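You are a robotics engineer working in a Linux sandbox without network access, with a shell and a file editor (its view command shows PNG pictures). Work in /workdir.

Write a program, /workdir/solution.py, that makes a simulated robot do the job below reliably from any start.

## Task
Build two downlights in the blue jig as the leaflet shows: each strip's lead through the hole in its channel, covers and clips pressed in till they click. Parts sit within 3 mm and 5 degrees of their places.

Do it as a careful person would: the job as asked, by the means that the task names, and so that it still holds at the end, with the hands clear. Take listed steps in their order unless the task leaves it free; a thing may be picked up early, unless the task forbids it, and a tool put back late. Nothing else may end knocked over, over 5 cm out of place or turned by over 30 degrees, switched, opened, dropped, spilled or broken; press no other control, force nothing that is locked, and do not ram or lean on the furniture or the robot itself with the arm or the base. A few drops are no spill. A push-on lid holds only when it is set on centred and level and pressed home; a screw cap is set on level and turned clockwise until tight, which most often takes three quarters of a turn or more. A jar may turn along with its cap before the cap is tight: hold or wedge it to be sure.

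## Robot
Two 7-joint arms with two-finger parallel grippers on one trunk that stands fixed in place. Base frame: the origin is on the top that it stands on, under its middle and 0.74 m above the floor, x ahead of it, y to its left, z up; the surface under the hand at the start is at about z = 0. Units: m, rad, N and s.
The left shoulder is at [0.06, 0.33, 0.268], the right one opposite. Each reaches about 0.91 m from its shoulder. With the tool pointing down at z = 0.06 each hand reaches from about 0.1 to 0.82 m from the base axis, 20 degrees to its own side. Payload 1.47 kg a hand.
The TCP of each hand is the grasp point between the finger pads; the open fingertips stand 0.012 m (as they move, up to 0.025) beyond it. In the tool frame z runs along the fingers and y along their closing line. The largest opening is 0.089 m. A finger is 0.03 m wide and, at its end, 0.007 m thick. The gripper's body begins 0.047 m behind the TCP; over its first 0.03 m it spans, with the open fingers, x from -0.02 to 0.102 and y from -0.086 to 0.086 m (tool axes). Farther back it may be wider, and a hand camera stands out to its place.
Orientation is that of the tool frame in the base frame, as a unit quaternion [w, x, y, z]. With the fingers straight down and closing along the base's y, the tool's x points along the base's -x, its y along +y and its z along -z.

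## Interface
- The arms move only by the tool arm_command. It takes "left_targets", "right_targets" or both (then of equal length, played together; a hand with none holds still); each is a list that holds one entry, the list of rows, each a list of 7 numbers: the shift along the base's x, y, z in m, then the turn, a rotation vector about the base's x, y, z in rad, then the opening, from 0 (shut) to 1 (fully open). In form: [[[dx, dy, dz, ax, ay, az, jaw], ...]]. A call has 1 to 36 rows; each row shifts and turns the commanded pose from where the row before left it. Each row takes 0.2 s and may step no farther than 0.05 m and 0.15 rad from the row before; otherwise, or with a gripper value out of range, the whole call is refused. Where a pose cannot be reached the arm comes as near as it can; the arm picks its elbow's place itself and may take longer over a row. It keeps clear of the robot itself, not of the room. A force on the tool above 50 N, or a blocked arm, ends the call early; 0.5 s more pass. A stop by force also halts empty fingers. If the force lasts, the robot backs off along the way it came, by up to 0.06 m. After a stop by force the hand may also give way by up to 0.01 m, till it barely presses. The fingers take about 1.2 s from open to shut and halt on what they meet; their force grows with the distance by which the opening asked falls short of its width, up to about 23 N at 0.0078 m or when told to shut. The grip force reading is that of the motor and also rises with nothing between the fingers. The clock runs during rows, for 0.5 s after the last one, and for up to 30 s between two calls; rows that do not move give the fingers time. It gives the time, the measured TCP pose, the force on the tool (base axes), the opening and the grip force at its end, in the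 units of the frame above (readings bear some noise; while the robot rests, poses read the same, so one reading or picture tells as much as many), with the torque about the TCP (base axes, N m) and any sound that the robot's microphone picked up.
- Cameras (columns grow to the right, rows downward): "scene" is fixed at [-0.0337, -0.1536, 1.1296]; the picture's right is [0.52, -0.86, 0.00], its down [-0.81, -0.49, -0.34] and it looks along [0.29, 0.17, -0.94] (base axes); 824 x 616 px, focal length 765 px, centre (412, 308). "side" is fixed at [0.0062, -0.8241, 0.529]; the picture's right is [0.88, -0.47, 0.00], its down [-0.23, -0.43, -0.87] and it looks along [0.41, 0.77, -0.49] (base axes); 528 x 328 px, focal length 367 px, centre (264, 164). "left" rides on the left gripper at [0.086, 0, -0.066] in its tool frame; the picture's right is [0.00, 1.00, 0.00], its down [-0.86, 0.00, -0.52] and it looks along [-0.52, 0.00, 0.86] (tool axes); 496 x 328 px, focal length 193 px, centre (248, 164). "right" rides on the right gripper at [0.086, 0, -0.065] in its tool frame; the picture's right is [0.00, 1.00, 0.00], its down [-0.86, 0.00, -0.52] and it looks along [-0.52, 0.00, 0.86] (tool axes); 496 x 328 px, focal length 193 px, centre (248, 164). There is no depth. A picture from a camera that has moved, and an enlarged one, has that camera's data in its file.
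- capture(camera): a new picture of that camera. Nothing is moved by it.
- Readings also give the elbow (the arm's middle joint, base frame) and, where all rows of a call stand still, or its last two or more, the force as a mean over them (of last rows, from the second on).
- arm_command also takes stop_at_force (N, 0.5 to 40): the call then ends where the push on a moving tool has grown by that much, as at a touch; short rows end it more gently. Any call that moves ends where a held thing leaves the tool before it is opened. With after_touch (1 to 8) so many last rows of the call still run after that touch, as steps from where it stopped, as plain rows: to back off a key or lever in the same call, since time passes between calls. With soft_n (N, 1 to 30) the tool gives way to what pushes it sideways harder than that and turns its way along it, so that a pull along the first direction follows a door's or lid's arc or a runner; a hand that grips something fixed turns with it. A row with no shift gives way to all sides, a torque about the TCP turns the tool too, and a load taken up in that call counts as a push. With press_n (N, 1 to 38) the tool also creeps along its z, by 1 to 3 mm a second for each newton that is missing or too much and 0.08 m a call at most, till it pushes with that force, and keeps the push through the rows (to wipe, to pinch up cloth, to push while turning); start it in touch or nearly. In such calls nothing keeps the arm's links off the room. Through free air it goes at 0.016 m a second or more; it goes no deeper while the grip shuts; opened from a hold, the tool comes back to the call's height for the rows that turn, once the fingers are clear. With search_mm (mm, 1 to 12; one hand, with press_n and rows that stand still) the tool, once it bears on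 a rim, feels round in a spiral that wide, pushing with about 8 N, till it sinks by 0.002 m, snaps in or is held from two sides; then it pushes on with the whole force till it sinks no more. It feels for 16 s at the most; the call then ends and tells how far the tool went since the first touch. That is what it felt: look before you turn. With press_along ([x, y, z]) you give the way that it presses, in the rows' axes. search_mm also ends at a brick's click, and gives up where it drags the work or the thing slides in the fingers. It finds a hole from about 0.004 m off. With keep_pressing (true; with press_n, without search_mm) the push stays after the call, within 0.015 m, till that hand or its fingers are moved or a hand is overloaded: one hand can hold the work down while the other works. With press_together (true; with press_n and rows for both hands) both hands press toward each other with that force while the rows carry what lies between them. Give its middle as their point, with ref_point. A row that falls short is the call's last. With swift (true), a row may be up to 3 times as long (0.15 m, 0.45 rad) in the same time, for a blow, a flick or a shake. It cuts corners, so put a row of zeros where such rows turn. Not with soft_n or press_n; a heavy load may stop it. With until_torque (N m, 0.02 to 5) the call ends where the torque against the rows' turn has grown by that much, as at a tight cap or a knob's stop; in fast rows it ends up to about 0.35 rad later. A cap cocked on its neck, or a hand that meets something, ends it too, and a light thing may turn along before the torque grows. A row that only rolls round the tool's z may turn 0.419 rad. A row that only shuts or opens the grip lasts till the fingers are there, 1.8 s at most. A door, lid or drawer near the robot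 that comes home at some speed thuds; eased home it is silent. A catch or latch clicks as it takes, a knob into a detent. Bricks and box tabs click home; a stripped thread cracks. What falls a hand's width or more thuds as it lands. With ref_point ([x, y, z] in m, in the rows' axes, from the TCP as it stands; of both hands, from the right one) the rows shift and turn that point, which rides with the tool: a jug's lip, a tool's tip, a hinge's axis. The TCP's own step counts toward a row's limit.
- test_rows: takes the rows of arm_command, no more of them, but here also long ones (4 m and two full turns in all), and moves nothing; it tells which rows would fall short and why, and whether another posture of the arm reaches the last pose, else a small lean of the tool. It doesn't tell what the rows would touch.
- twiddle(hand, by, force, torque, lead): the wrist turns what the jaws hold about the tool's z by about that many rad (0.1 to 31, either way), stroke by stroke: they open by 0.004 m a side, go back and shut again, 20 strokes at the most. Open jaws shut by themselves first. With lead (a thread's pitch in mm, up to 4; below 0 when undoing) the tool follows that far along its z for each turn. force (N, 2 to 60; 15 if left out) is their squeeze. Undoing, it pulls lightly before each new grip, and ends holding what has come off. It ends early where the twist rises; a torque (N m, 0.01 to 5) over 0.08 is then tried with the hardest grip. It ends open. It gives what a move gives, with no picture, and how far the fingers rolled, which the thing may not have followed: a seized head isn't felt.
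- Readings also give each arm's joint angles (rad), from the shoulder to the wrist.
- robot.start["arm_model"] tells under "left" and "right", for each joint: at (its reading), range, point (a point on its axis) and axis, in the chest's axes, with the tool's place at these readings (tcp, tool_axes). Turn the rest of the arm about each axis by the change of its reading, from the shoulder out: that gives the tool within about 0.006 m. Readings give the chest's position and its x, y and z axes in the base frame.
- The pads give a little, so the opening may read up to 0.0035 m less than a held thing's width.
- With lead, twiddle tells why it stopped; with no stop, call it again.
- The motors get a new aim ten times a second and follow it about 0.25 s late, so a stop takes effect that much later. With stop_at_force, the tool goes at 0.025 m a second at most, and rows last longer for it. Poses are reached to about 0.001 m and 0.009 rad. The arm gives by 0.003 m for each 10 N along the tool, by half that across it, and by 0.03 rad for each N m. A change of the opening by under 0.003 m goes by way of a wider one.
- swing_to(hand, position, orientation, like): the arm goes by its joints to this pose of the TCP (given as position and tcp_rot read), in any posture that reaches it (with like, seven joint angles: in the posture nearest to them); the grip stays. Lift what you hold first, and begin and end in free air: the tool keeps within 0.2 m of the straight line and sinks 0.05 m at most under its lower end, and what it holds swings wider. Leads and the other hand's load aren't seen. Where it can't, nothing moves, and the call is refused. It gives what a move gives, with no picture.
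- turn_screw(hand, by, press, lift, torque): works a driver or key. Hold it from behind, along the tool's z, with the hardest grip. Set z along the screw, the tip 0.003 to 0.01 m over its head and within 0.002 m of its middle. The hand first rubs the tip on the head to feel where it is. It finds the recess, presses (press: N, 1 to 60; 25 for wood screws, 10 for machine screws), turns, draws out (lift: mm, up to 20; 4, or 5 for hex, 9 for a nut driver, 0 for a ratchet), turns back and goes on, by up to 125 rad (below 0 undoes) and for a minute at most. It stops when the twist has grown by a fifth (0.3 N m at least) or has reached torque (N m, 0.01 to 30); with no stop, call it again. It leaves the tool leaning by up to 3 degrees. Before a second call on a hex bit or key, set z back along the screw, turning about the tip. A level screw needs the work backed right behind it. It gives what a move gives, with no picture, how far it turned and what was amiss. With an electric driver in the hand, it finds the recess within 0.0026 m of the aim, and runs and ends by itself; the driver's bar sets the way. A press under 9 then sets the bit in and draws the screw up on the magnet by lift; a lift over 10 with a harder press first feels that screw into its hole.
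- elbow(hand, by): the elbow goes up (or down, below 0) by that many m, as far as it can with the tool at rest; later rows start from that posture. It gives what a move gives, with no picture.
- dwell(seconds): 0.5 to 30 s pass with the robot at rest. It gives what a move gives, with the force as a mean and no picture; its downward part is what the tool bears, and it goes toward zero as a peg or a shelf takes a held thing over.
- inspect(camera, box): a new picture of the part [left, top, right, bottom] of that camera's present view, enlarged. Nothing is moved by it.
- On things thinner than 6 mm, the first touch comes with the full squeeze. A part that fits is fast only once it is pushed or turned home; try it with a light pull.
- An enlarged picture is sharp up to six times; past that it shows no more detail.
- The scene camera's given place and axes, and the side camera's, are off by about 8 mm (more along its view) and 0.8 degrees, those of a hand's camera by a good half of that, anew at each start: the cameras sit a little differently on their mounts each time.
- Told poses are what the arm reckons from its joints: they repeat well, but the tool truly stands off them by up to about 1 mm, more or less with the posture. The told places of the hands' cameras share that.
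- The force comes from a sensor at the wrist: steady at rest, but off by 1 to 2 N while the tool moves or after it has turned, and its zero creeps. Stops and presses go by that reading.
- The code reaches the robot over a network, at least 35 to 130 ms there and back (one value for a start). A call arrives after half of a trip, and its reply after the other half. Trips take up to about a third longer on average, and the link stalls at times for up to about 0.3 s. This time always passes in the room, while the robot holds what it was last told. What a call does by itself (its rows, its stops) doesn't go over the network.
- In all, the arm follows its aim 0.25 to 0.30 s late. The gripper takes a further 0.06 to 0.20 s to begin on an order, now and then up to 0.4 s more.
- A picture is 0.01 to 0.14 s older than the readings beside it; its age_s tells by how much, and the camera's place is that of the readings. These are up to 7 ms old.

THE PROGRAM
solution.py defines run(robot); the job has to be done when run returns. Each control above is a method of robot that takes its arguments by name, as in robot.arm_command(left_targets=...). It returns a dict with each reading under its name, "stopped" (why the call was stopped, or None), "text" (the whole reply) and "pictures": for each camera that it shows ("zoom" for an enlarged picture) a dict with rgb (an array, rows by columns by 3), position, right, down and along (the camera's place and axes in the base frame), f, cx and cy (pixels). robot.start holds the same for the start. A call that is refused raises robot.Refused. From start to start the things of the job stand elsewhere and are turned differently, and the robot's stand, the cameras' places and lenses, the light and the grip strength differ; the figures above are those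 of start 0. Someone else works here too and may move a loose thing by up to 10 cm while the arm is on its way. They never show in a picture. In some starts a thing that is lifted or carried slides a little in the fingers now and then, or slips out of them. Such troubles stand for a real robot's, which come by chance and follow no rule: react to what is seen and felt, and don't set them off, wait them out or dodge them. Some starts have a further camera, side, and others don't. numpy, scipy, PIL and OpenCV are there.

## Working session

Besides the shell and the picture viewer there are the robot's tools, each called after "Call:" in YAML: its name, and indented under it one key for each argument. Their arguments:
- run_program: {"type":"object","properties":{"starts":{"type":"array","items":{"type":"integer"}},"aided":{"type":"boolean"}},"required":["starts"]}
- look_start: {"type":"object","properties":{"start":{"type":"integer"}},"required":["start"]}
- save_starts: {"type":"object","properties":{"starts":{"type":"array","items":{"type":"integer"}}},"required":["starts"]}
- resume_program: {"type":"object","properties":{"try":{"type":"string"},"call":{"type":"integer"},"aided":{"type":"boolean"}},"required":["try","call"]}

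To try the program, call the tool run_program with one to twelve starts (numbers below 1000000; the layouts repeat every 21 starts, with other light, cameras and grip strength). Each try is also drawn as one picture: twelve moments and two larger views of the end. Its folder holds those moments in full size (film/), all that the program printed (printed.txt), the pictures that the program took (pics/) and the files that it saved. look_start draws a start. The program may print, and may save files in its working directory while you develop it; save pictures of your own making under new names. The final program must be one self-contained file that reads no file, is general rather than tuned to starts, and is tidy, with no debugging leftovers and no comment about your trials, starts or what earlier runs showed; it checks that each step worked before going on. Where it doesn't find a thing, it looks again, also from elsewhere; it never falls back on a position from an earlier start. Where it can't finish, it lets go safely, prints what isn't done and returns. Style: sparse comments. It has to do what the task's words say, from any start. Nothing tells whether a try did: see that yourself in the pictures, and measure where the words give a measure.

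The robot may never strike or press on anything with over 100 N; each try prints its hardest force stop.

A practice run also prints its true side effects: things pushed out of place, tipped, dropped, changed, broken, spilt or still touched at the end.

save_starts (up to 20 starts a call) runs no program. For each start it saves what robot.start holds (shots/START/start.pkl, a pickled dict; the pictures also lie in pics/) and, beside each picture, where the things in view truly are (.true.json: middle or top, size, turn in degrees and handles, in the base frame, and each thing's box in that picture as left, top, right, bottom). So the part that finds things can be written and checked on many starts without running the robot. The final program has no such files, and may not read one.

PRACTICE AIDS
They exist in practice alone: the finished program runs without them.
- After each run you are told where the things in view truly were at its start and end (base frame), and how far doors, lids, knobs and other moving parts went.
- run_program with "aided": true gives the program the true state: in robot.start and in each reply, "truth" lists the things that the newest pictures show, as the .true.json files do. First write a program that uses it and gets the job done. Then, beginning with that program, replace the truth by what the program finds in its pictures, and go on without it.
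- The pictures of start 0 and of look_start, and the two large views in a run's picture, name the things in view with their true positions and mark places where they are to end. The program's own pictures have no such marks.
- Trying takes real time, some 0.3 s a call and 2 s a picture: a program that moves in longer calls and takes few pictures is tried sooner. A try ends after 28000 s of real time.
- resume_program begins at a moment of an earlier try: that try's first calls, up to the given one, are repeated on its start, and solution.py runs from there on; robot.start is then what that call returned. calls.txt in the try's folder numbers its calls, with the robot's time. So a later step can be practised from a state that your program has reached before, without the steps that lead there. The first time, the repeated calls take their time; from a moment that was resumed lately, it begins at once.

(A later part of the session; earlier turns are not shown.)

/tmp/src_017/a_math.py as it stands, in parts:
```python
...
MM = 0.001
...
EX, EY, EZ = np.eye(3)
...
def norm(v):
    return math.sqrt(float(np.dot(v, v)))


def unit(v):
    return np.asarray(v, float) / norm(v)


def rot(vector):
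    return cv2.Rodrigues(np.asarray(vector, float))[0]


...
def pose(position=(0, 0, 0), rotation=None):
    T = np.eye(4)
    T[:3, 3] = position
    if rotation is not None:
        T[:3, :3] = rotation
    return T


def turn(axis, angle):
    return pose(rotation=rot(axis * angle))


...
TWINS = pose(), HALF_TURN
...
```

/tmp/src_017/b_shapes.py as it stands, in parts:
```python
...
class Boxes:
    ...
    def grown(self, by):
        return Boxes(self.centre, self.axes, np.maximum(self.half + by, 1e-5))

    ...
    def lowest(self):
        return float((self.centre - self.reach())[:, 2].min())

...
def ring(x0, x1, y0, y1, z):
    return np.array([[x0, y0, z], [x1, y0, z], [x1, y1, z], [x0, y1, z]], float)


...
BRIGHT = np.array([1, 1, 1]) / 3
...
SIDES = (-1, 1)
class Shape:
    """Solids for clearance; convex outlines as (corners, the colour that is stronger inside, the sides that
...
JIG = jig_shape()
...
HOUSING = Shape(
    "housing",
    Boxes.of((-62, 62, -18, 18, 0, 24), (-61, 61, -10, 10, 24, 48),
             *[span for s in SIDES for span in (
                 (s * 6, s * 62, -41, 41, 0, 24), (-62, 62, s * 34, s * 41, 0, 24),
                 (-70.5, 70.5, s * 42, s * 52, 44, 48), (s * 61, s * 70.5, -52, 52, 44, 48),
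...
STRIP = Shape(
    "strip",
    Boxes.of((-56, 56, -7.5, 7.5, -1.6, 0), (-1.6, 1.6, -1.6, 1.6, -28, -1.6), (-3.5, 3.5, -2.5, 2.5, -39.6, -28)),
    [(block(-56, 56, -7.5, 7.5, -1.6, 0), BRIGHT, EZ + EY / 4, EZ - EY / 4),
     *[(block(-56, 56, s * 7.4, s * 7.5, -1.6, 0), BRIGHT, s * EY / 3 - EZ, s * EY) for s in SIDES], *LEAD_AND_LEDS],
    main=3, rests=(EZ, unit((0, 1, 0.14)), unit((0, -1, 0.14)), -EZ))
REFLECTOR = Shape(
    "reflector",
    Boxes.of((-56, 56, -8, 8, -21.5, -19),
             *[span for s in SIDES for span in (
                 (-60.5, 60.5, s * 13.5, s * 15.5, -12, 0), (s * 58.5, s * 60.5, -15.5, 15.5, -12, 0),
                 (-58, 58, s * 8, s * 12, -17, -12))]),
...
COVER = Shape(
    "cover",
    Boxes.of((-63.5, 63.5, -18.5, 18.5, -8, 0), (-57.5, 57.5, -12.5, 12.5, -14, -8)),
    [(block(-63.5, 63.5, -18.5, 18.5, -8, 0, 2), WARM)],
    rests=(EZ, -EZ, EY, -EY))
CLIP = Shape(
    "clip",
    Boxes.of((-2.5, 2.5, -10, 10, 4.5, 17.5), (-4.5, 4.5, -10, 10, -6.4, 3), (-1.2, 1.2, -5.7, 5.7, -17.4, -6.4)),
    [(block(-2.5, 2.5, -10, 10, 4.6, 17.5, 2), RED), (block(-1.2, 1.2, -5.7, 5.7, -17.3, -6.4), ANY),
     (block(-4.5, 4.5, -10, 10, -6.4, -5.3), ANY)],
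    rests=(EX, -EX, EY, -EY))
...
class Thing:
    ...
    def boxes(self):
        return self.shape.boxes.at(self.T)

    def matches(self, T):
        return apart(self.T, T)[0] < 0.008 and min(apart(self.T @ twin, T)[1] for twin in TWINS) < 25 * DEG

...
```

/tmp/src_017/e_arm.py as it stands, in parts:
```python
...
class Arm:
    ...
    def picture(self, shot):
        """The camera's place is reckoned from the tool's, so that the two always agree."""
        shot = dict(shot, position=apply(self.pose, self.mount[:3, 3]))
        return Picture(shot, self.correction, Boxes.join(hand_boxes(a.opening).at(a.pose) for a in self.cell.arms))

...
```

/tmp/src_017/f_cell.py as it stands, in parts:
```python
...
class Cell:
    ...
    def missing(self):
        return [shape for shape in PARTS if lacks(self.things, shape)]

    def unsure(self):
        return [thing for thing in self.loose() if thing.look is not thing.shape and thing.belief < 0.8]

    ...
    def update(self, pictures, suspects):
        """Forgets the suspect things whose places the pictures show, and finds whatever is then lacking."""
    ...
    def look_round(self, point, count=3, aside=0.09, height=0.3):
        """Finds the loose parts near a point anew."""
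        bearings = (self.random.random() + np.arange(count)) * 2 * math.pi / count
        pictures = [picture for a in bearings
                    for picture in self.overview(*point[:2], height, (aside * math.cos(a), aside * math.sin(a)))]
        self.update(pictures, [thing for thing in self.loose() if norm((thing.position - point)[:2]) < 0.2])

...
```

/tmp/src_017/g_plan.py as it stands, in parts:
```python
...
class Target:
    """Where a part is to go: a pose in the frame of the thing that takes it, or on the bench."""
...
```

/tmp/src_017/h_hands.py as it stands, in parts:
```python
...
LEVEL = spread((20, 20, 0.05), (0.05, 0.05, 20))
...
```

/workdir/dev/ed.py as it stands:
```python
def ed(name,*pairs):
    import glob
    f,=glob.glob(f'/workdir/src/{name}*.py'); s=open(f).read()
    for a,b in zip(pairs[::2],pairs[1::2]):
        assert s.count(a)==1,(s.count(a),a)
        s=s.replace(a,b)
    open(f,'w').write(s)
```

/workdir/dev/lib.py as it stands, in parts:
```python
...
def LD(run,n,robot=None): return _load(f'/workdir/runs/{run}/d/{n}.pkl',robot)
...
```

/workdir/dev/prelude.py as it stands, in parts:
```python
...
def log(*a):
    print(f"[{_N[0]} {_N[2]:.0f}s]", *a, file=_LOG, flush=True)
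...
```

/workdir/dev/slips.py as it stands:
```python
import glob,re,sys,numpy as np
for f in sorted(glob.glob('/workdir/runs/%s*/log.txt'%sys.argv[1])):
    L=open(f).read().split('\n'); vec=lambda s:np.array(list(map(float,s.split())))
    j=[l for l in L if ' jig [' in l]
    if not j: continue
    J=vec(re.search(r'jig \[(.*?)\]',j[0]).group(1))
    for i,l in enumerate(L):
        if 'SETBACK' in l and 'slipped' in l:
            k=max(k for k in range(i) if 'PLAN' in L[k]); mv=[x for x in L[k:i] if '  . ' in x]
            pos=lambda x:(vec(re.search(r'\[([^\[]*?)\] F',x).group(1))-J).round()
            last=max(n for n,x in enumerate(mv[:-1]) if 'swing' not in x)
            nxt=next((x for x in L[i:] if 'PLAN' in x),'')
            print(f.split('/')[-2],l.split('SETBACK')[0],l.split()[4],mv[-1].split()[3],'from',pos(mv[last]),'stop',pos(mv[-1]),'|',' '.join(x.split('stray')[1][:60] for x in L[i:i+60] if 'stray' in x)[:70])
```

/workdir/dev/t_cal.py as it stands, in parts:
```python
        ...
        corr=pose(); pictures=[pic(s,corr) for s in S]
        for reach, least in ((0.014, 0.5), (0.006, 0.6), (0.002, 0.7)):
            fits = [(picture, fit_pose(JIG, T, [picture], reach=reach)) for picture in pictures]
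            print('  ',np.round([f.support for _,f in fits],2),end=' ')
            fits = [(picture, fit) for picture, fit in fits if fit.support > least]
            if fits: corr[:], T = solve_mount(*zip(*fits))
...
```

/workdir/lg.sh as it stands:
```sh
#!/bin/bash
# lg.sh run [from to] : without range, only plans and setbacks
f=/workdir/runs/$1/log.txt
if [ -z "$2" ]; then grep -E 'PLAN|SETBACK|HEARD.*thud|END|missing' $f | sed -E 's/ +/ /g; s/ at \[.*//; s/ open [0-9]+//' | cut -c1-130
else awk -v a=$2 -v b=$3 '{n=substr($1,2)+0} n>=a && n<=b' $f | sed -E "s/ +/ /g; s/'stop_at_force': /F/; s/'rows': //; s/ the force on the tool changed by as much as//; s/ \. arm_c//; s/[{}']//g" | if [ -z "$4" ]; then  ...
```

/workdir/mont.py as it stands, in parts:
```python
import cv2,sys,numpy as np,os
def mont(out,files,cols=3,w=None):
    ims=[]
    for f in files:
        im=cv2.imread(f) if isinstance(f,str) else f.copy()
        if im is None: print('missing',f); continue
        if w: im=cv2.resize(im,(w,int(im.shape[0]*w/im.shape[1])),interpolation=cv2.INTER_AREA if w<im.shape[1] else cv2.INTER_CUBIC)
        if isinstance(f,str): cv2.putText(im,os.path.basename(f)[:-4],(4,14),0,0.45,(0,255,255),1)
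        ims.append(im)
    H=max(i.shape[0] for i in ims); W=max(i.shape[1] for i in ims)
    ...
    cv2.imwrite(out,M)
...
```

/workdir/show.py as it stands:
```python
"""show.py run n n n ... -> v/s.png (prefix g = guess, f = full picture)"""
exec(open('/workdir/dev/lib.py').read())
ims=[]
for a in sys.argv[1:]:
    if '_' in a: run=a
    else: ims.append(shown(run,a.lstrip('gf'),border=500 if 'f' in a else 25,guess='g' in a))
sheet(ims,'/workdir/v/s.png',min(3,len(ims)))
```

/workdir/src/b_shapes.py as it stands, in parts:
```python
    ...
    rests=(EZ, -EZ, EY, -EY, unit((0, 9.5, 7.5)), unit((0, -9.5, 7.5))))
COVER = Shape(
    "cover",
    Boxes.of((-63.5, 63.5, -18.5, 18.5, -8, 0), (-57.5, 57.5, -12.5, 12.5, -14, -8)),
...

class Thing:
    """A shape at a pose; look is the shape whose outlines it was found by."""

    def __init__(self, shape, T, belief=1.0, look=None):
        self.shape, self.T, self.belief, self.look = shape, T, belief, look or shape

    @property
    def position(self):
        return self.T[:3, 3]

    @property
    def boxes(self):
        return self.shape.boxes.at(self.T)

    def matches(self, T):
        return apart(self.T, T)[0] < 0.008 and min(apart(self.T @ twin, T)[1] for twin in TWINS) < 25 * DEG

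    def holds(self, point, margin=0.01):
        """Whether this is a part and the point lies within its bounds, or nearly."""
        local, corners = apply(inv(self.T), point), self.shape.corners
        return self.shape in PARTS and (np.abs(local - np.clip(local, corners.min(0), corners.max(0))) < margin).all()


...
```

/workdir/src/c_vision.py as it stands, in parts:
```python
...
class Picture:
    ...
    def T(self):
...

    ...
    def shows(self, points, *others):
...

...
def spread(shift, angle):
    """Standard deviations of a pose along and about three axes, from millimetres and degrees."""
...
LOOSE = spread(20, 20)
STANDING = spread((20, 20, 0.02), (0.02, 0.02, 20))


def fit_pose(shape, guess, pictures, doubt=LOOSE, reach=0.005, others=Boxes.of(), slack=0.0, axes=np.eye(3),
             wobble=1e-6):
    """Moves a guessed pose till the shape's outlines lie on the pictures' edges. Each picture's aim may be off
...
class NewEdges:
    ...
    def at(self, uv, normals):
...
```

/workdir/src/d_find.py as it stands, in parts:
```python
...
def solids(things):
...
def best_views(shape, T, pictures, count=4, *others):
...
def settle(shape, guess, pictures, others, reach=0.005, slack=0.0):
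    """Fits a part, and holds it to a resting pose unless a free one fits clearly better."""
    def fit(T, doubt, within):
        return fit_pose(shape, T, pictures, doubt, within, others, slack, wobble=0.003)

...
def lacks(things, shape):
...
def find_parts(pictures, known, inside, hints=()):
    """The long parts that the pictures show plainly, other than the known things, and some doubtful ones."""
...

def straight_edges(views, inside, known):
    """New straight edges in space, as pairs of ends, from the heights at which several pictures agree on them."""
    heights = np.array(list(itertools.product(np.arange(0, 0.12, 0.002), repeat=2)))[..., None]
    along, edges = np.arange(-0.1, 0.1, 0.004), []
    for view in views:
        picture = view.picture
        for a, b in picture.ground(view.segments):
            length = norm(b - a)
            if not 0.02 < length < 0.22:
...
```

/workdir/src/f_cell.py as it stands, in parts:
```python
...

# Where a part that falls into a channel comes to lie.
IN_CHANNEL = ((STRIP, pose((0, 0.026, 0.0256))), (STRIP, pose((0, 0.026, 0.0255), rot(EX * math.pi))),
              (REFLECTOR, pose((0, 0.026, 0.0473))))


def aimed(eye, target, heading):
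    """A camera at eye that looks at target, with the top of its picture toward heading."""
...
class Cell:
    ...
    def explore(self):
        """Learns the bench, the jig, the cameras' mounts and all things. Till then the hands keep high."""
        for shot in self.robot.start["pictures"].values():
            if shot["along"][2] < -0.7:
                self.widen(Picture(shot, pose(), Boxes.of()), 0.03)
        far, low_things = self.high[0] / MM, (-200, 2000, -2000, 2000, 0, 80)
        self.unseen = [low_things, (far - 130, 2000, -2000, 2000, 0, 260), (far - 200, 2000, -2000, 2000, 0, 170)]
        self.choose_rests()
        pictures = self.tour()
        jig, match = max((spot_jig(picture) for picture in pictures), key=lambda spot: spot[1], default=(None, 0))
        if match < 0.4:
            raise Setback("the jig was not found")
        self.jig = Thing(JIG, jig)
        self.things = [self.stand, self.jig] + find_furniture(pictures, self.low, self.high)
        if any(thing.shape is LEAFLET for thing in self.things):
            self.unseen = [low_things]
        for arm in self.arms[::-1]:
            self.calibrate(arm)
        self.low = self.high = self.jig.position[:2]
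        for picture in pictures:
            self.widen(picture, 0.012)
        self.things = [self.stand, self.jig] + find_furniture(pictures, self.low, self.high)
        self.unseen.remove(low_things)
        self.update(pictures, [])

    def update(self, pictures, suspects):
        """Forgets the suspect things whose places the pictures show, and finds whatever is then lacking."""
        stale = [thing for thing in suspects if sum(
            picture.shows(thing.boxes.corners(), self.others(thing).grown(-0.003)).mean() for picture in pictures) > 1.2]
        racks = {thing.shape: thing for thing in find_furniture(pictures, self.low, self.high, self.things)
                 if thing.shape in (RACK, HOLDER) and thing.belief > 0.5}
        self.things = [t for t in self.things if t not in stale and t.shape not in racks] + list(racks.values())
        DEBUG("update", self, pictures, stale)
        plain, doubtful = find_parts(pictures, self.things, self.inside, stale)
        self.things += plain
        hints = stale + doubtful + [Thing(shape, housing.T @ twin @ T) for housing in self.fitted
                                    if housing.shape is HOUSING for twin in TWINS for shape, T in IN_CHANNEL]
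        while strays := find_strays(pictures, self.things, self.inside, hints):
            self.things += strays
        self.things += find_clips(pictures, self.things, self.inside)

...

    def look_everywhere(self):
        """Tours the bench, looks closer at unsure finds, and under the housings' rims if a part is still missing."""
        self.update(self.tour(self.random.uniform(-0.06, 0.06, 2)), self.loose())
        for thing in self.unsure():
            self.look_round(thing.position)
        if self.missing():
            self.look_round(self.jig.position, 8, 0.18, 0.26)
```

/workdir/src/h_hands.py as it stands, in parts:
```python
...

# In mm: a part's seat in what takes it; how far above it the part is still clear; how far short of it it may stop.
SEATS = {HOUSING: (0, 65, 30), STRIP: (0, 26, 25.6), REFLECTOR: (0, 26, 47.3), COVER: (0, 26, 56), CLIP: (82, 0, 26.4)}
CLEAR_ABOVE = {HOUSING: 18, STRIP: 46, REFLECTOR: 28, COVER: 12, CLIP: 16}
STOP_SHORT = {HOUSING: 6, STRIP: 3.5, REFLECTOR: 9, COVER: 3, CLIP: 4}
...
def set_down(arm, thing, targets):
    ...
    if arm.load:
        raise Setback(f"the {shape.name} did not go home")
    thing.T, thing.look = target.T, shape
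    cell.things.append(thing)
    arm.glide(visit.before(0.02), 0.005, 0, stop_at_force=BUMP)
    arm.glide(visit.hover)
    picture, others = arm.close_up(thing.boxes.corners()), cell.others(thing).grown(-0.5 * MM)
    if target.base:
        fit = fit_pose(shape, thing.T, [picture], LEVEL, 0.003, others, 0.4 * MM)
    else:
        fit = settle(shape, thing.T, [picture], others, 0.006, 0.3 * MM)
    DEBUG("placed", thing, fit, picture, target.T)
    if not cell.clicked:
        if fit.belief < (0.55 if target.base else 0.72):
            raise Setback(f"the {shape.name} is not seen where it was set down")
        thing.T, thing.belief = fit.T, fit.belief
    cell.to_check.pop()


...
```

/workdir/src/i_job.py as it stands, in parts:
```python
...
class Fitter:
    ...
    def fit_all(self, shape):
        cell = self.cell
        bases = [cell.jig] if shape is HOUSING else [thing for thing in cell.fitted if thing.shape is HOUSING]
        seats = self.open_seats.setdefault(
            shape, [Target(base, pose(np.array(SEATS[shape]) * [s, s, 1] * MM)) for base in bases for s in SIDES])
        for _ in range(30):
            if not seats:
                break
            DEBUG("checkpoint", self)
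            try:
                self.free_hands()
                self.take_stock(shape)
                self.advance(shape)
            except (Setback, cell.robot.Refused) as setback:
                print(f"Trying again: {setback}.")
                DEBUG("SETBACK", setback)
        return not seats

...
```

```bash
cd /workdir && for s in strip housing cover; do grep -h "placed.* $s " runs/01[37]*/log.txt | grep " \(5[56]\|[23][09]\|8[5-9]\)\.[0-9 ]\] yaw" | awk '{print $7}' | sort | head -12| tr '\n' ' '; echo; done; cat > /tmp/a.py <<'E'
exec(open('dev/lib.py').read())
import re
IN=Shape("reflector", REFLECTOR.boxes, [(ring(-58.5, 58.5, -13.5, 13.5, 0), -BRIGHT, EZ)])
out={}
for f in sorted(glob.glob('runs/01[37]*/log.txt')):
    run=f.split('/')[1]
    for n in re.findall(r'update #(\d+)',open(f).read())[1:5]:
        d=LD(run,n); T=d['things']+d['stale']
        for h,twin in itertools.product([t for t in T if t.shape is HOUSING and abs(t.T[2,3]-.03)<.003],TWINS):
            for look,z in ((IN,.0473),(STRIP,.0256)):
                g=h.T@twin@pose((0,.026,z))
                here=[t for t in T if t.shape in (STRIP,REFLECTOR,COVER) and norm((t.T-g)[:2,3])<.005]
                if any(t.shape is COVER or (t.shape is REFLECTOR and look is STRIP) for t in here): continue
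                me=[t for t in here if t.shape.name==look.name]
                oth=solids(t for t in T if t not in me)
                V=best_views(look,g,d['pictures'])
                if sum(p.shows(g[:3,3],oth.grown(-MM))[0] for p in V)<2: continue
                fit=settle(look,g,V,oth,slack=.3*MM)
                out.setdefault((look.name,bool(me)),[]).append(int(fit.belief*100))
for k,v in out.items(): print(k,*sorted(v))
E
python3 /tmp/a.py 2>&1 | tail -40
```

```text
0.62 0.73 0.76 0.78 0.83 0.83 0.84 0.84 0.85 0.85 0.85 0.85 
0.97 0.98 0.99 0.99 0.99 0.99 0.99 0.99 0.99 0.99 0.99 0.99 
0.84 0.86 0.86 0.86 0.87 0.88 0.89 0.89 0.89 0.89 0.90 0.90 
('reflector', False) 36 42 43 46 48 48 49 50 51 52 52 52 53 54 54 55 55 56 56 56 57 58 58 58 58 59 62 62 62 63 63 63 63 64 65 65 65 65 66 66 66 66 67 67 67 67 67 69 70 71 71 71 71 72 77 78 83 85 93 94 97
('strip', False) 4 35 38 38 40 46 47 47 47 48 51 51 53 54 55 55 56 58 59 60 60 61 91 92 96 98
('strip', True) 42 49 53 55 63 69 69 70 71 75 84 91 91 93 93 93 94 95 96 96 97 98 98 98 98 99 99 99
('reflector', True) 51 58 75 81 84 89 91 92 95 95 96 97 97 97 98 98 99 99 99 99 99 99 99 99
```

```bash
cd /workdir && sed -i 's/^                out.setdefault.*/                if (fit.belief>.76)!=bool(me): print(run,n,look.name,bool(me),round(fit.belief,2),len(d["pictures"]),((fit.T-g)[:3,3]\/MM).round(1),(g[:2,3]\/MM).round(),[round(norm((p.eye-g[:3,3])[:2]),2) for p in V])/' /tmp/a.py; python3 /tmp/a.py 2>&1 | tail -40
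```

```text
013_start29 54 reflector False 0.78 3 [ 4.  -4.   4.1] [330. 112.] [0.33, 0.21, 0.37]
013_start34 29 strip True 0.71 3 [-0.8  0.1  2.2] [331. 209.] [0.05, 0.11, 0.14]
013_start34 29 reflector False 0.86 3 [2.1 3.3 5.1] [331.  79.] [0.2, 0.27, 0.12]
013_start34 30 strip True 0.7 10 [-0.6  0.5  0.6] [331. 209.] [0.15, 0.19, 0.18, 0.34]
013_start34 47 strip True 0.63 10 [-1.6  0.4  2.4] [331. 209.] [0.08, 0.19, 0.24, 0.23]
013_start34 48 strip True 0.53 10 [-0.4  0.4 -0.2] [331. 209.] [0.08, 0.2, 0.32, 0.21]
013_start34 48 reflector False 0.78 10 [ 0.6 -2.7  5.5] [330. 131.] [0.09, 0.2, 0.19, 0.26]
013_start39 99 reflector True 0.76 3 [-1.4 -3.7  5.7] [329. 209.] [0.21, 0.13, 0.28]
013_start42 103 strip True 0.7 3 [ 0.6 -0.2 -0.6] [281.  28.] [0.05, 0.11, 0.12]
013_start42 103 strip True 0.75 3 [-0.3  0.2 -0. ] [281.  80.] [0.09, 0.08, 0.1]
013_start51 37 strip False 0.99 3 [ 0.2  0.1 -0.1] [280. 159.] [0.05, 0.09, 0.09]
013_start51 38 strip False 0.93 10 [ 0.   0.4 -0.3] [280. 159.] [0.13, 0.15, 0.15, 0.34]
013_start51 74 strip False 0.91 10 [-0.2 -0.2 -0.5] [280. 159.] [0.08, 0.14, 0.23, 0.23]
013_start51 75 strip False 0.97 10 [-0.   0.3  0.5] [280. 159.] [0.04, 0.19, 0.26, 0.32]
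017_start65 103 reflector True 0.52 3 [-1.2 -1.2 -9.3] [331. 111.] [0.09, 0.09, 0.09]
017_start65 104 strip True 0.55 10 [1.5 1.3 1. ] [331. 111.] [0.14, 0.17, 0.21, 0.36]
017_start65 105 strip True 0.43 8 [-1.7 -0.1  3.9] [331. 111.] [0.04, 0.09, 0.15, 0.16]
017_start67 30 reflector False 0.93 3 [-2.4  5.5  3.9] [330. 261.] [0.39, 0.35]
017_start68 113 reflector True 0.58 3 [ 4.4 -5.2 10.1] [331. 131.] [0.19, 0.33]
017_start70 100 reflector False 0.97 10 [ 1.4  0.5 -0.4] [330. 111.] [0.12, 0.17, 0.19, 0.3]
017_start70 100 strip True 0.69 10 [ 0.6 -2.9 -1.8] [330. 111.] [0.12, 0.17, 0.19, 0.3]
017_start74 43 reflector False 0.95 3 [1.  3.9 8.7] [329. 109.] [0.13, 0.04, 0.19]
017_start74 45 reflector False 0.83 3 [3.4 4.6 5.5] [329.  31.] [0.24, 0.32]
017_start78 76 strip True 0.49 10 [-0.   1.  -3.3] [330.  28.] [0.16, 0.12, 0.24, 0.27]
```

```bash
cd /workdir && python3 - <<'E'
s=open('/tmp/a.py').read()
s=s.replace("V=best_views(look,g,d['pictures'])","V=[p for p in d['pictures'] if unit(p.eye-g[:3,3])[2]>0.85]")
s=s.replace("fit=settle(look,g,V,oth,slack=.3*MM)","fit=fit_pose(look,g,V,spread(.3,.2),.002,oth.grown(-.5*MM),.3*MM,wobble=.003); out.setdefault((look.name,bool(me)),[]).append(int(fit.belief*100))")
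open('/tmp/a.py','w').write(s)
E
python3 /tmp/a.py 2>&1 | tail -40
```

```text
013_start34 29 strip True 0.71 3 [-0.2 -0.   0.2] [331. 209.] [0.14, 0.05, 0.11]
013_start34 30 strip True 0.65 10 [-0.1  0.1  0.1] [331. 209.] [0.19, 0.18, 0.17, 0.15]
013_start34 47 strip True 0.65 10 [ 0.1  0.1 -0. ] [331. 209.] [0.19, 0.08]
013_start34 47 reflector False 0.8 10 [ 0.1 -0.4  0.1] [330. 131.] [0.11, 0.17]
013_start34 47 strip True 0.75 10 [-0.3 -0.1  0. ] [330. 131.] [0.2, 0.11, 0.17]
013_start34 48 strip True 0.69 10 [-0.  0. -0.] [331. 209.] [0.08, 0.2]
013_start42 103 strip True 0.61 3 [ 0.2 -0.1 -0. ] [281.  28.] [0.12, 0.05, 0.11]
013_start42 103 strip True 0.72 3 [-0.1  0.   0. ] [281.  80.] [0.09, 0.1, 0.08]
013_start51 37 strip False 0.95 3 [ 0. -0. -0.] [280. 159.] [0.05, 0.09, 0.09]
013_start51 38 strip False 0.81 10 [ 0.1  0.  -0. ] [280. 159.] [0.15, 0.13, 0.16, 0.15]
013_start51 74 strip False 0.83 10 [ 0.  -0.1 -0. ] [280. 159.] [0.14, 0.08]
013_start51 75 strip False 0.98 10 [-0.1 -0.  -0. ] [280. 159.] [0.04, 0.19, 0.19]
017_start65 103 reflector True 0.31 3 [-0.4 -0.2 -0.1] [331. 111.] [0.09, 0.09, 0.09]
017_start65 104 strip True 0.37 10 [ 0.1 -0.   0.1] [331. 111.] [0.17, 0.14, 0.19]
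017_start65 104 strip True 0.73 10 [-0.1 -0.2 -0.1] [332. -71.] [0.12, 0.17, 0.2]
017_start65 105 strip True 0.38 8 [-0.2 -0.3  0. ] [331. 111.] [0.09, 0.04]
017_start70 100 reflector False 1.0 10 [ 0.3  0.1 -0.1] [330. 111.] [0.19, 0.17, 0.18, 0.12]
017_start70 100 strip True 0.16 10 [ 0.1 -0.1 -0. ] [330. 111.] [0.19, 0.17, 0.18, 0.12]
('reflector', False) 8 21 22 22 26 26 28 28 30 30 32 39 41 41 42 42 44 44 47 47 48 49 51 54 54 55 58 58 60 63 70 74 79 99
('strip', False) 34 37 38 39 40 42 43 46 50 50 51 51 53 54 57 60 81 83 95 97
('strip', True) 15 37 38 60 64 65 68 70 71 73 74 76 76 77 78 79 80 82 83 90 93 95 99
('reflector', True) 30 98 99 99 99 99 99 99 99 99 99 99 99
```

```bash
cd /workdir && cat > /tmp/e.py <<'E'
exec(open('dev/ed.py').read())
ed('b_','''COVER = Shape(
''','''SUNK_REFLECTOR = Shape("reflector", REFLECTOR.boxes, [(ring(-58.5, 58.5, -13.5, 13.5, 0), -BRIGHT, EZ)])
COVER = Shape(
''')
ed('d_','''def straight_edges(''','''def find_sunk(pictures, known, housings):
    """Reflectors that sit in the housings' channels, where only their inner rims stand out."""
    things = list(known)
    for T in (housing.T @ twin @ seat_of(REFLECTOR) for housing in housings for twin in TWINS):
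        views = [picture for picture in pictures if unit(picture.eye - T[:3, 3])[2] > 0.85]
        if len(views) > 1 and lacks(things, REFLECTOR) and not any(t.shape is REFLECTOR and t.matches(T) for t in things):
            others = solids(things).grown(-0.5 * MM)
            if fit_pose(SUNK_REFLECTOR, T, views, spread(0.3, 0.2), 0.002, others, 0.3 * MM, wobble=WOBBLE).belief > 0.88:
                things.append(Thing(REFLECTOR, T))
    return things[len(known):]


def straight_edges(''','wobble=0.003','wobble=WOBBLE')
ed('c_','''STANDING = spread((20, 20, 0.02), (0.02, 0.02, 20))
''','''STANDING = spread((20, 20, 0.02), (0.02, 0.02, 20))
WOBBLE = 0.003
''')
ed('f_','''# Where a part that falls into a channel comes to lie.
IN_CHANNEL = ((STRIP, pose((0, 0.026, 0.0256))), (STRIP, pose((0, 0.026, 0.0255), rot(EX * math.pi))),
              (REFLECTOR, pose((0, 0.026, 0.0473))))


''','','''        plain, doubtful = find_parts(''','''        housings = [thing for thing in self.fitted if thing.shape is HOUSING]
        self.things += find_sunk(pictures, self.things, housings)
        plain, doubtful = find_parts(''','''[Thing(shape, housing.T @ twin @ T) for housing in self.fitted
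                                    if housing.shape is HOUSING for twin in TWINS for shape, T in IN_CHANNEL]''',
'''[Thing(STRIP, housing.T @ twin @ seat_of(STRIP) @ turn(EX, roll))
                                    for housing in housings for twin in TWINS for roll in (0, math.pi)]''',
'''        self.update(pictures, [])
''','''        self.update(pictures, [])
        self.look_closer()
''','''    def look_everywhere(self):
''','''    def look_closer(self):
        for thing in self.unsure():
            self.look_round(thing.position)

    def look_everywhere(self):
''','''        for thing in self.unsure():
            self.look_round(thing.position)
        if self.missing():''','''        self.look_closer()
        if self.missing():''',
'''        for reach, least in ((0.014, 0.5), (0.006, 0.6), (0.002, 0.7)):
            fits = [(picture, fit_pose(JIG, self.jig.T, [picture], reach=reach)) for picture in pictures]
            fits = [(picture, fit) for picture, fit in fits if fit.support > least]
''','''        for reach, shifts in ((0.012, (0, -0.016, 0.016)), (0.006, (0,)), (0.002, (0,))):
            guesses = [pose(shift) @ self.jig.T for shift in itertools.product(shifts, repeat=3)]
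            fits = [(picture, fit) for picture in pictures for fit in itertools.islice(filter(
                lambda fit: fit.support > 0.7, (fit_pose(JIG, T, [picture], reach=reach) for T in guesses)), 1)]
''')
ed('h_','''# In mm: a part's seat in what takes it; how far above it the part is still clear; how far short of it it may stop.
SEATS = {HOUSING: (0, 65, 30), STRIP: (0, 26, 25.6), REFLECTOR: (0, 26, 47.3), COVER: (0, 26, 56), CLIP: (82, 0, 26.4)}
''','''# In mm: how far above its seat a part is still clear, and how far short of it it may stop.
''','''        fit = fit_pose(shape, thing.T, [picture], LEVEL, 0.003, others, 0.4 * MM)
''','''        fit = fit_pose(SUNK_REFLECTOR if shape is REFLECTOR else shape, thing.T, [picture], LEVEL, 0.003, others, 0.4 * MM)
''','''        if fit.belief < (0.55 if target.base else 0.72):
''','''        if fit.belief < (0.6 if target.base and shape is not REFLECTOR else 0.72) or shape.boxes.at(fit.T).lowest() < -0.004:
''')
ed('b_','''class Thing:''','''def seat_of(shape):
    """A fitted part's pose in what takes it, the jig or a housing; its twin lies half a turn from it."""
    seats = {HOUSING: (0, 65, 30), STRIP: (0, 26, 25.6), REFLECTOR: (0, 26, 47.3), COVER: (0, 26, 56), CLIP: (82, 0, 26.4)}
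    return pose(np.array(seats[shape]) * MM)


class Thing:''')
ed('i_','''[Target(base, pose(np.array(SEATS[shape]) * [s, s, 1] * MM)) for base in bases for s in SIDES]''','''[Target(base, twin @ seat_of(shape)) for base in bases for twin in TWINS]''')
E
python3 /tmp/e.py; grep -n "TWINS =\|HALF_TURN =" src/*.py; grep -n "SEATS\|IN_CHANNEL" -r src dev/*.py | head; python3 dev/slips.py 013 | cut -c1-220 | head -30;  python3 dev/slips.py 017 | cut -c1-220 | head -30
```

```text
src/a_math.py:106:HALF_TURN = turn(EZ, math.pi)
src/a_math.py:107:TWINS = pose(), HALF_TURN
dev/fake.py:54:        f.open_seats[shape]=seats=[Target(b,pose(np.array(SEATS[shape])*[k,k,1]*MM)) for b in bases for k in SIDES]
013_start24 [605 830s]  clip arm_c from [-191. -125.  142.] stop [-131. -206.   44.] | 
013_start24 [678 958s]  clip arm_c from [-150.   66.   50.] stop [-150.   66.  146.] | 
013_start29 [286 290s]  housing arm_c from [-130.  397.   87.] stop [-129.  397.  105.] | 
013_start34 [201 224s]  strip swing from [160. 264. 174.] stop [  6.  94. 176.] | 
013_start40 [555 709s]  cover swing from [ 120. -286.  146.] stop [ 54.  30. 160.] | 
013_start42 [627 805s]  reflector swing from [ -98. -259.  155.] stop [ -4. -52. 168.] | 
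013_start42 [848 999s]  reflector swing from [-100. -209.  155.] stop [ -3.  78. 170.] | 
013_start51 [241 294s]  strip arm_c from [165. 345. 174.] stop [  1.  39. 131.] | 
017_start63 [164 189s]  strip swing from [ 92.  30. 156.] stop [ 184. -328.  157.] |  cover score 1.07 bel 0.92 [ 357.8 -345.    16.6] yaw -76.1 
017_start68 [814 1085s]  clip arm_c from [-57. 103. 174.] stop [-57. 105. 175.] | 
017_start74 [306 396s]  strip swing from [189. 426. 174.] stop [ -1.  89. 173.] |  strip score 0.68 bel 0.72 [457.8 364.2  15. ] yaw -100.0 ti  strip sc
```

```bash
cd /workdir && sed -i 's/\[Target(b,pose(np.array(SEATS\[shape\])\*\[k,k,1\]\*MM)) for b in bases for k in SIDES\]/[Target(b,k@seat_of(shape)) for b in bases for k in TWINS]/' dev/fake.py && cat > dev/clips.py <<'E'
"""clips.py pattern [shape]: one line per pick with its outcome"""
import glob,re,sys
shape=sys.argv[2] if len(sys.argv)>2 else 'clip'
for f in sorted(glob.glob(f'runs/{sys.argv[1]}*/log.txt')):
    for blk in re.split(r'(?=^\[\d+ \d+s\] PLAN)',open(f).read(),flags=re.M):
        m=re.match(r'\[(\d+) .*PLAN '+shape+r' .*tilt ([\d.]+) (\w)\w+ cost ([\d.]+) width (\d+) open (\d+) tooltilt (\d+) at (\[.*\])',blk)
        if not m: continue
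        w=re.findall(r"'1 \[0. 0. 0.\] jaw 0.0'.* w ([\d.]+)",blk)
        sb=re.findall(r'\] SETBACK (.*)',blk)[:1]
        loads=re.findall(r'load #(\d+) \w+ bel ([\d.]+)',blk)
        pl=re.findall(r'placed #.* \[.* ([\d.]+) ?\] yaw',blk)
        print(f[5:8]+f[14:16],m.group(1),'t',m.group(2),'c',m.group(4),'w',m.group(5),'tt',m.group(7),re.sub(' +',' ',m.group(8)),*w,'|',min((b for _,b in loads),default=''),'T',blk.count('] touch'),'z',*pl,*[s[:34] for s in sb])
E
python3 dev/clips.py '01[37]' > /tmp/c.txt; wc -l < /tmp/c.txt; grep -c "T 1 z 5[56]" /tmp/c.txt; grep -c "T 1 z 4.5$" /tmp/c.txt;  grep -v "T 1 z \(5[56]..\?\|4.5\)$" /tmp/c.txt | grep -v "no way" | cut -c1-150
```

```text
175
46
55
01322 118 t 90.0 c 2.9 w 9 tt 0 [ 0. 27.9 -13. ] 8.9 | 0.94 T 1 z 5.4 the clip is not seen where it was 
01322 572 t 90.0 c 2.3 w 20 tt 0 [22.1 0. 24. ] |  T 0 z the fingers did not get to the cli
01324 561 t 90.0 c 0.3 w 20 tt 48 [25.5 0. 11.9] 19.9 | 0.81 T 1 z 57.
01324 586 t 90.0 c 1.3 w 20 tt 0 [-22.1 0. 0. ] 19.9 | 0.91 T 0 z the clip slipped out of its grip
01324 668 t 90.0 c 2.1 w 20 tt 48 [-25.5 0. 15.9] 20.3 |  T 0 z the clip slipped out of its grip
01324 864 t 90.0 c 1.7 w 20 tt 10 [ 24.3 0. -17.4] 12.1 0.0 | 0.96 T 0 z the fingers did not shut on the cl
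01335 831 t 90.0 c 2.8 w 20 tt 10 [-24.3 0. -17.4] |  T 0 z the fingers did not get to the cli
01765 153 t 103.6 c 4.7 w 35 tt 42 [21.4 12. 0. ] 25.1 | 0.12 T 0 z the clip has turned in the fingers
01767 678 t 90.0 c 1.2 w 20 tt 0 [22.1 0. 3. ] 19.8 | 0.78 T 1 z no clip can be taken
01767 803 t 90.0 c 1.7 w 20 tt 10 [ 24.3 0. -17.4] 0.0 |  T 0 z the fingers did not shut on the cl
01768 666 t 90.0 c 0.4 w 20 tt 62 [22.7 0. 18.6] 20.0 | 0.77 T 1 z 56.4 no clip can be taken
01768 797 t 93.4 c 11.1 w 35 tt 18 [16. 26.6 0. ] 22.9 | 0.04 T 0 z stopped (left hand): the force on 
01768 880 t 91.7 c 8.9 w 35 tt 16 [25.8 7.5 0. ] 37.7 | 0.69 T 1 z the clip is not seen where it was 
01768 936 t 90.0 c 1.7 w 20 tt 10 [ 24.3 0. -17.4] 11.8 20.0 | 0.96 T 9 z the clip did not go home
01769 574 t 90.0 c 0.3 w 20 tt 48 [25.5 0. 11.9] 20.1 | 0.83 T 0 z the clip has turned in the fingers
01769 711 t 90.0 c 0.4 w 20 tt 55 [-24.3 0. 15.4] 20.1 | 0.70 T 2 z 56.8
01769 743 t 90.0 c 3.2 w 9 tt 0 [ 0. 27.9 10. ] 8.9 | 0.96 T 1 z 20. the clip is not seen where it was 
01772 583 t 90.0 c 0.4 w 20 tt 55 [-24.3 0. 15.4] 20.2 | 0.68 T 4 z 55.9
01774 189 t 108.5 c 2.0 w 20 tt 6 [-26.1 0. 4.4] 20.1 | 0.87 T 1 z 4.5 the clip is not seen where it was 
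01774 883 t 90.0 c 0.4 w 20 tt 55 [-24.3 0. 15.4] 20.1 | 0.65 T 1 z 57.2
01774 910 t 90.0 c 1.6 w 20 tt 0 [22.1 0. 3. ] 20.1 | 0.79 T 1 z the clip is not seen where it was 
01778 825 t 89.3 c 3.0 w 20 tt 34 [-22.1 0. -3. ] |  T 0 z the clip is not where it was seen
01778 862 t 90.0 c 1.1 w 20 tt 0 [22.1 0. 3. ] 20.1 | 0.91 T 1 z the clip is not seen where it was 
01778 919 t 90.0 c 0.4 w 20 tt 55 [-24.3 0. 15.4] 20.1 | 0.94 T 1 z 57.6
01778 943 t 116.5 c 2.2 w 20 tt 14 [26.5 0. -7.3] 0.0 |  T 0 z the fingers did not shut on the cl
01778 1007 t 90.0 c 0.4 w 20 tt 55 [-24.3 0. 15.4] 20.1 | 0.85 T 2 z 57.5
01778 1114 t 90.0 c 1.7 w 20 tt 10 [-24.3 0. -17.4] 20.1 20.1 | 0.52 T 2 z 55.9
01779 611 t 90.0 c 0.8 w 20 tt 55 [24.3 0. 15.4] 20.1 | 0.57 T 2 z 56.1
01780 131 t 119.4 c 4.9 w 20 tt 30 [26.5 0. -7.3] 20.5 | 0.61 T 0 z the clip did not go home
```

```bash
cd /workdir && grep -c "17.4\]" /tmp/c.txt; grep "17.4\]" /tmp/c.txt | cut -c1-100 | head -30; for a in "017_start69 574 600" "017_start74 189 216" "017_start74 910 936" "017_start78 862 888" "017_start80 131 190" "017_start67 803 815" "017_start68 936 965" "017_start78 943 955"; do echo $a; ./lg.sh $a q | grep "#\|SETBACK\|touch" | cut -c1-130 | head -12; done
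```

```text
24
01322 681 t 90.0 c 1.7 w 20 tt 10 [ 24.3 0. -17.4] 20.0 20.0 | 0.78 T 1 z 56.5
01324 817 t 90.0 c 1.8 w 20 tt 10 [-24.3 0. -17.4] 19.9 | 0.96 T 0 z the left arm found no way
01324 864 t 90.0 c 1.7 w 20 tt 10 [ 24.3 0. -17.4] 12.1 0.0 | 0.96 T 0 z the fingers did not shut on
01324 935 t 90.0 c 1.8 w 20 tt 10 [ 24.3 0. -17.4] 19.9 19.5 | 0.80 T 1 z 56.8
01335 831 t 90.0 c 2.8 w 20 tt 10 [-24.3 0. -17.4] |  T 0 z the fingers did not get to the cli
01339 755 t 90.0 c 1.8 w 20 tt 10 [ 24.3 0. -17.4] 19.9 19.9 | 0.83 T 1 z 56.8
01340 827 t 90.0 c 1.7 w 20 tt 10 [ 24.3 0. -17.4] 19.9 19.9 | 0.86 T 1 z 56.5
01763 1041 t 90.0 c 1.8 w 20 tt 10 [-24.3 0. -17.4] 12.0 20.4 | 0.97 T 0 z the left arm found no way
01763 1191 t 90.0 c 1.9 w 20 tt 10 [-24.3 0. -17.4] 12.0 20.1 | 0.99 T 0 z the right arm found no wa
01765 204 t 90.0 c 1.7 w 20 tt 10 [-24.3 0. -17.4] 12.1 | 0.93 T 1 z 4.5
01767 803 t 90.0 c 1.7 w 20 tt 10 [ 24.3 0. -17.4] 0.0 |  T 0 z the fingers did not shut on the cl
01768 936 t 90.0 c 1.7 w 20 tt 10 [ 24.3 0. -17.4] 11.8 20.0 | 0.96 T 9 z the clip did not go home
01768 1081 t 90.0 c 1.8 w 20 tt 10 [-24.3 0. -17.4] 12.6 | 0.92 T 0 z the left arm found no way
01769 792 t 90.0 c 1.7 w 20 tt 10 [ 24.3 0. -17.4] 11.9 20.1 | 0.97 T 0 z the right arm found no way
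01769 999 t 90.0 c 1.8 w 20 tt 10 [ 24.3 0. -17.4] 11.9 20.1 | 0.95 T 0 z the right arm found no way
01769 1063 t 90.0 c 1.8 w 20 tt 10 [ 24.3 0. -17.4] 11.9 20.1 | 0.99 T 0 z the right arm found no wa
01772 722 t 90.0 c 1.8 w 20 tt 10 [-24.3 0. -17.4] 20.2 20.2 | 0.95 T 0 z the right arm found no way
01772 794 t 90.0 c 1.8 w 20 tt 10 [-24.3 0. -17.4] 11.9 20.2 | 0.99 T 0 z the left arm found no way
01772 934 t 90.0 c 1.9 w 20 tt 10 [ 24.3 0. -17.4] 11.9 20.2 | 0.98 T 0 z the right arm found no way
01772 1006 t 90.0 c 1.8 w 20 tt 10 [-24.3 0. -17.4] 11.9 20.2 | 0.99 T 0 z the right arm found no wa
01774 1021 t 90.0 c 1.7 w 20 tt 10 [-24.3 0. -17.4] 12.1 20.1 | 0.99 T 0 z the left arm found no way
01778 1114 t 90.0 c 1.7 w 20 tt 10 [-24.3 0. -17.4] 20.1 20.1 | 0.52 T 2 z 55.9
01779 1183 t 90.0 c 1.9 w 20 tt 10 [ 24.3 0. -17.4] 12.1 20.1 | 0.91 T 0 z the right arm found no wa
01780 867 t 90.0 c 1.8 w 20 tt 10 [-24.3 0. -17.4] 12.0 20.0 | 0.97 T 0 z the left arm found no way
017_start69 574 600
[574 818s] placed #139 clip bel 0.99 sup 0.98 d=[ 0. -0.5 0. ] r=[-0. 0. 0.2] [ 300. -160.5 4.5] yaw 1.5 tilt 90.0
[581 832s] take #140 clip bel 1.00 sup 1.00 d=[0.4 0. 0. ] r=[-0. 0. -0.1] [ 300.4 -160.5 4.5] yaw 1.3 tilt 90.0
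[583 837s] take #141 clip bel 1.00 sup 1.00 d=[-0. 0.3 -0. ] r=[0. 0. 0.] [ 300.3 -160.3 4.5] yaw -13.8 tilt 90.0
[588 845s] load #142 clip bel 0.90 sup 0.90 tool d=[-0.3 -0. -0.2] r=[ 0. 0. -0.] 
[592 851s] load #143 clip bel 0.88 sup 0.91 tool d=[-0.6 0.2 0.4] r=[0. 7.9 0. ] 
[593 851s] base #144 housing bel 1.00 sup 1.00 d=[ 0.8 0.7 -0.1] r=[ 0. -0. -0.2] [281. 135.4 30.1] yaw 0.1 tilt 0.1
[595 855s] load #145 clip bel 0.83 sup 0.66 tool d=[ 1.2 -0. -6.7] r=[-0. 35.5 0. ] 
[596 855s] base #146 housing bel 0.00 sup 0.00 d=[0. 0. 0.] r=[0. 0. 0.] [281. 135.4 30.1] yaw 0.1 tilt 0.1
[596 855s] SETBACK the clip has turned in the fingers
017_start74 189 216
[189 229s] placed #16 strip bel 0.98 sup 0.97 d=[ 1.9 -0.9 0. ] r=[-0. -0. -0.4] [381.9 259.1 39.6] yaw 134.6 tilt 0.0
[197 243s] take #17 clip bel 0.89 sup 0.89 d=[ 0.5 0.1 -0. ] r=[ 0. -0. -1.] [233.9 16. 7.4] yaw -31.1 tilt 108.5
[199 248s] take #18 clip bel 0.80 sup 0.76 d=[-0.4 0.1 0. ] r=[ 0. -0. 0.4] [233.5 16.1 7.4] yaw -30.8 tilt 108.5
[204 255s] load #19 clip bel 0.93 sup 0.79 tool d=[-15.1 -0. 7.6] r=[ 0. 17.9 -0. ] 
[207 258s] load #20 clip bel 0.87 sup 0.69 tool d=[ 0. -0.1 0.1] r=[ 0. 0. -0.] 
[209 264s] load #21 clip bel 0.91 sup 0.72 tool d=[ 0. -0.3 -0. ] r=[-0. -0.1 -0. ] 
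[211 267s] touch [-0.2 -0.4 1.7] False
[215 271s] placed #22 clip bel 0.12 sup 0.37 d=[ 0.4 -0.2 -0. ] r=[0. 0. 0.5] [340.4 399.8 4.5] yaw 151.7 tilt 90.0
[215 271s] SETBACK the clip is not seen where it was set down
017_start74 910 936
[910 1150s] placed #167 clip bel 0.99 sup 0.96 d=[-0.4 -0.6 0. ] r=[ 0. -0. -0.9] [412.1 135.6 57.2] yaw -179.7 tilt 0.1
[917 1173s] take #168 clip bel 0.86 sup 0.74 d=[-0.8 -0.6 -0. ] r=[0. 0. 1.] [205.1 150.9 4.5] yaw 1.8 tilt 90.0
[919 1178s] take #169 clip bel 0.75 sup 0.84 d=[-1. 0.5 -0. ] r=[ 0. -0. -0.1] [204.1 151.4 4.5] yaw -10.7 tilt 90.0
[924 1186s] load #170 clip bel 0.79 sup 0.92 tool d=[-0.1 -0.2 0. ] r=[ 0. 0.1 -0. ] 
[927 1189s] load #171 clip bel 0.92 sup 0.97 tool d=[-0.1 -0. -0. ] r=[-0. 0. 0.] 
[929 1194s] load #172 clip bel 0.95 sup 0.97 tool d=[-0. 0.1 0. ] r=[0. 0. 0.] 
[931 1198s] touch [ 0.9 -0.1 -0.5] False
[935 1202s] placed #173 clip bel 0.60 sup 0.70 d=[ 4.8 -4.6 -15.3] r=[ -9.7 -13. 0.7] [ 324.8 -204.6 -10.8] yaw 143.7 tilt 73.9
[935 1202s] SETBACK the clip is not seen where it was set down
017_start78 862 888
[862 1210s] update #154 3 pictures
[866 1223s] take #155 clip bel 0.99 sup 0.96 d=[ 0.9 -1.2 0. ] r=[-0. 0. 0.1] [239.8 -71.1 4.5] yaw 16.4 tilt 90.0
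[868 1228s] take #156 clip bel 0.68 sup 0.63 d=[-0.7 0.5 0. ] r=[-0. 0. 0.4] [239.2 -70.6 4.5] yaw 18.1 tilt 90.0
[873 1236s] load #157 clip bel 0.91 sup 0.85 tool d=[0. 0.4 0. ] r=[-0. -0. 0.] 
[876 1238s] load #158 clip bel 0.94 sup 0.95 tool d=[-0.1 0.1 -0.1] r=[-0. -0.1 0. ] 
[878 1243s] load #159 clip bel 0.95 sup 0.92 tool d=[ 0.1 -0.2 0. ] r=[-0. -0. 0.] 
[880 1247s] touch [0.7 1.2 0.3] False
[884 1252s] placed #160 clip bel 0.57 sup 0.66 d=[ -2.1 -0.3 -10.3] r=[ 0.6 14.5 -0.7] [217.9 -88.3 -5.8] yaw -2.6 tilt 104.5
[884 1252s] SETBACK the clip is not seen where it was set down
017_start80 131 190
[131 122s] update #1 10 pictures
[138 147s] take #2 clip bel 0.92 sup 0.76 d=[-0.4 -0.1 -0. ] r=[ 0. 0. -1.2] [192.4 -23.8 14.9] yaw 176.5 tilt 119.4
[140 152s] take #3 clip bel 0.91 sup 0.78 d=[ 0.1 0. -0. ] r=[0. 0. 0.1] [192.6 -23.8 14.9] yaw 176.6 tilt 119.4
[145 160s] load #4 clip bel 0.61 sup 0.66 tool d=[-15.8 0.3 9.9] r=[ 0. 4.5 -0. ] 
[149 166s] load #5 clip bel 0.63 sup 0.59 tool d=[-0.2 -0.1 -0.1] r=[ 0. 0. -0.] 
[150 171s] SETBACK the clip did not go home
[179 211s] update #6 3 pictures
[183 222s] take #7 clip bel 0.99 sup 0.97 d=[0.3 0.3 0. ] r=[-0. 0. 0.1] [294.1 99.6 14.5] yaw -4.8 tilt 90.0
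[185 227s] take #8 clip bel 0.88 sup 0.87 d=[ 0.2 0.2 -0. ] r=[-0. 0. -0.1] [294.2 99.7 14.5] yaw 2.0 tilt 90.0
[190 234s] load #9 clip bel 0.89 sup 0.84 tool d=[ 0.4 -0.1 0.3] r=[-0. -0.1 0. ] 
017_start67 803 815
[803 1114s] placed #182 clip bel 1.00 sup 0.99 d=[-0.5 -1.2 -0. ] r=[-0. 0. 4.5] [439.5 -41.2 4.5] yaw 54.1 tilt 90.0
[807 1140s] take #183 clip bel 0.98 sup 0.95 d=[ 0.4 -0.3 0. ] r=[-0. 0. -0.] [439.9 -41.5 4.5] yaw 51.0 tilt 90.0
[809 1145s] take #184 clip bel 0.90 sup 0.91 d=[ 0.1 0.2 -0. ] r=[-0. 0. 0.] [439.9 -41.4 4.5] yaw 43.1 tilt 90.0
[812 1150s] SETBACK the fingers did not shut on the clip
017_start68 936 965
[936 1236s] update #186 3 pictures
[940 1255s] take #187 clip bel 0.99 sup 0.96 d=[0.5 0.5 0. ] r=[-0. 0. 0.1] [297.5 501.5 4.5] yaw -4.5 tilt 90.0
[942 1260s] take #188 clip bel 0.92 sup 0.92 d=[ 0.2 -0.1 -0. ] r=[-0. 0. -0.] [297.7 501.4 4.5] yaw 9.5 tilt 90.0
[947 1268s] load #189 clip bel 0.99 sup 0.98 tool d=[ 1.6 -0.4 -0.3] r=[ 0. -0.9 -0.2] 
[955 1281s] take #190 clip bel 1.00 sup 1.00 d=[-0.6 -0. -0.2] r=[-0. 0.1 -0. ] [299.9 0.1 169.4] yaw 88.4 tilt 12.9
[957 1284s] take #191 clip bel 1.00 sup 1.00 d=[-0.1 -0. -0.2] r=[ 0. 0. -0.] [299.8 0.1 169.1] yaw 88.3 tilt 13.0
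[964 1296s] load #192 clip bel 0.97 sup 0.92 tool d=[ 0.2 0.2 -0.1] r=[-0.1 0.1 0.1] 
017_start78 943 955
[943 1321s] placed #169 clip bel 0.96 sup 0.89 d=[0.7 0.4 0. ] r=[ 0. -0. -1.4] [411.1 53.6 57.6] yaw 177.6 tilt 0.1
[946 1330s] take #170 clip bel 0.62 sup 0.58 d=[-2.1 -0.7 0. ] r=[ 0. 0. -4.8] [ 296.2 -176.3 7. ] yaw -161.4 tilt 116.5
[948 1336s] take #171 clip bel 0.35 sup 0.42 d=[ 0. 0.3 -0. ] r=[ 0. -0. -2.4] [ 296.2 -175.9 7. ] yaw -163.8 tilt 116.5
[951 1341s] SETBACK the fingers did not shut on the clip
```

```bash
cd /workdir && python3 show.py 017_start69 142 143 145 017_start74 18 19 22 173 017_start78 160 171 017_start80 3 4 017_start68 193 2>&1 | tail -3; ./lg.sh 017_start68 965 1013 q | grep "#\|touch" | cut -c1-120 | head -16
```

```text
[967 1299s] load #193 clip bel 0.96 sup 0.87 tool d=[-0.1 0.1 -0.2] r=[-0.1 0.1 0. ] 
[968 1299s] base #194 housing bel 0.17 sup 0.17 d=[2. 1.4 0.4] r=[-0. 0. 2.9] [331.9 236.3 30.5] yaw 2.9 tilt 0.1
[970 1303s] load #195 clip bel 0.97 sup 0.90 tool d=[ 0.2 -0.1 0. ] r=[-0.1 0.1 0. ] 
[971 1303s] base #196 housing bel 0.09 sup 0.16 d=[-4.3 2.1 -6.8] r=[ 0. 0. -26.1] [325.6 237. 23.3] yaw -26.0 tilt 0.1
[973 1309s] touch [-0.2 -0.1 -5.8] False
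[975 1311s] load #197 clip bel 0.96 sup 0.89 tool d=[-0.1 0.1 -0.2] r=[-0. 0.1 0. ] 
[976 1311s] base #198 housing bel 0.07 sup 0.14 d=[-1.4 1.7 -1.7] r=[ -0. 0. -28.] [328.4 236.6 28.4] yaw -27.9 tilt 0.1
[978 1317s] touch [ 0. 0.4 -5.2] False
[980 1319s] load #199 clip bel 0.96 sup 0.88 tool d=[ 0. 0.2 -0.1] r=[-0. 0.1 0. ] 
[981 1319s] base #200 housing bel 0.19 sup 0.11 d=[ 1.9 -4.5 -1.8] r=[ 0. -0. 3.2] [331.8 230.4 28.3] yaw 3.3 tilt 0.1
[983 1325s] touch [-0.2 -0.1 -6.1] False
[985 1327s] load #201 clip bel 0.96 sup 0.89 tool d=[ 0.1 -0.1 0.1] r=[-0. 0. 0.] 
[986 1327s] base #202 housing bel 0.30 sup 0.31 d=[-0.8 -3.9 2.2] r=[ 0. -0. -13.9] [329.1 231. 32.3] yaw -13.9 tilt 0.1
[988 1333s] touch [-0.7 0.3 -5.3] False
[990 1335s] load #203 clip bel 0.96 sup 0.88 tool d=[-0. -0.1 -0.1] r=[-0. 0. -0.] 
[991 1335s] base #204 housing bel 0.23 sup 0.14 d=[ 4.7 0.1 -1.2] r=[0. 0. 8.5] [334.6 235. 28.9] yaw 8.5 tilt 0.1
```

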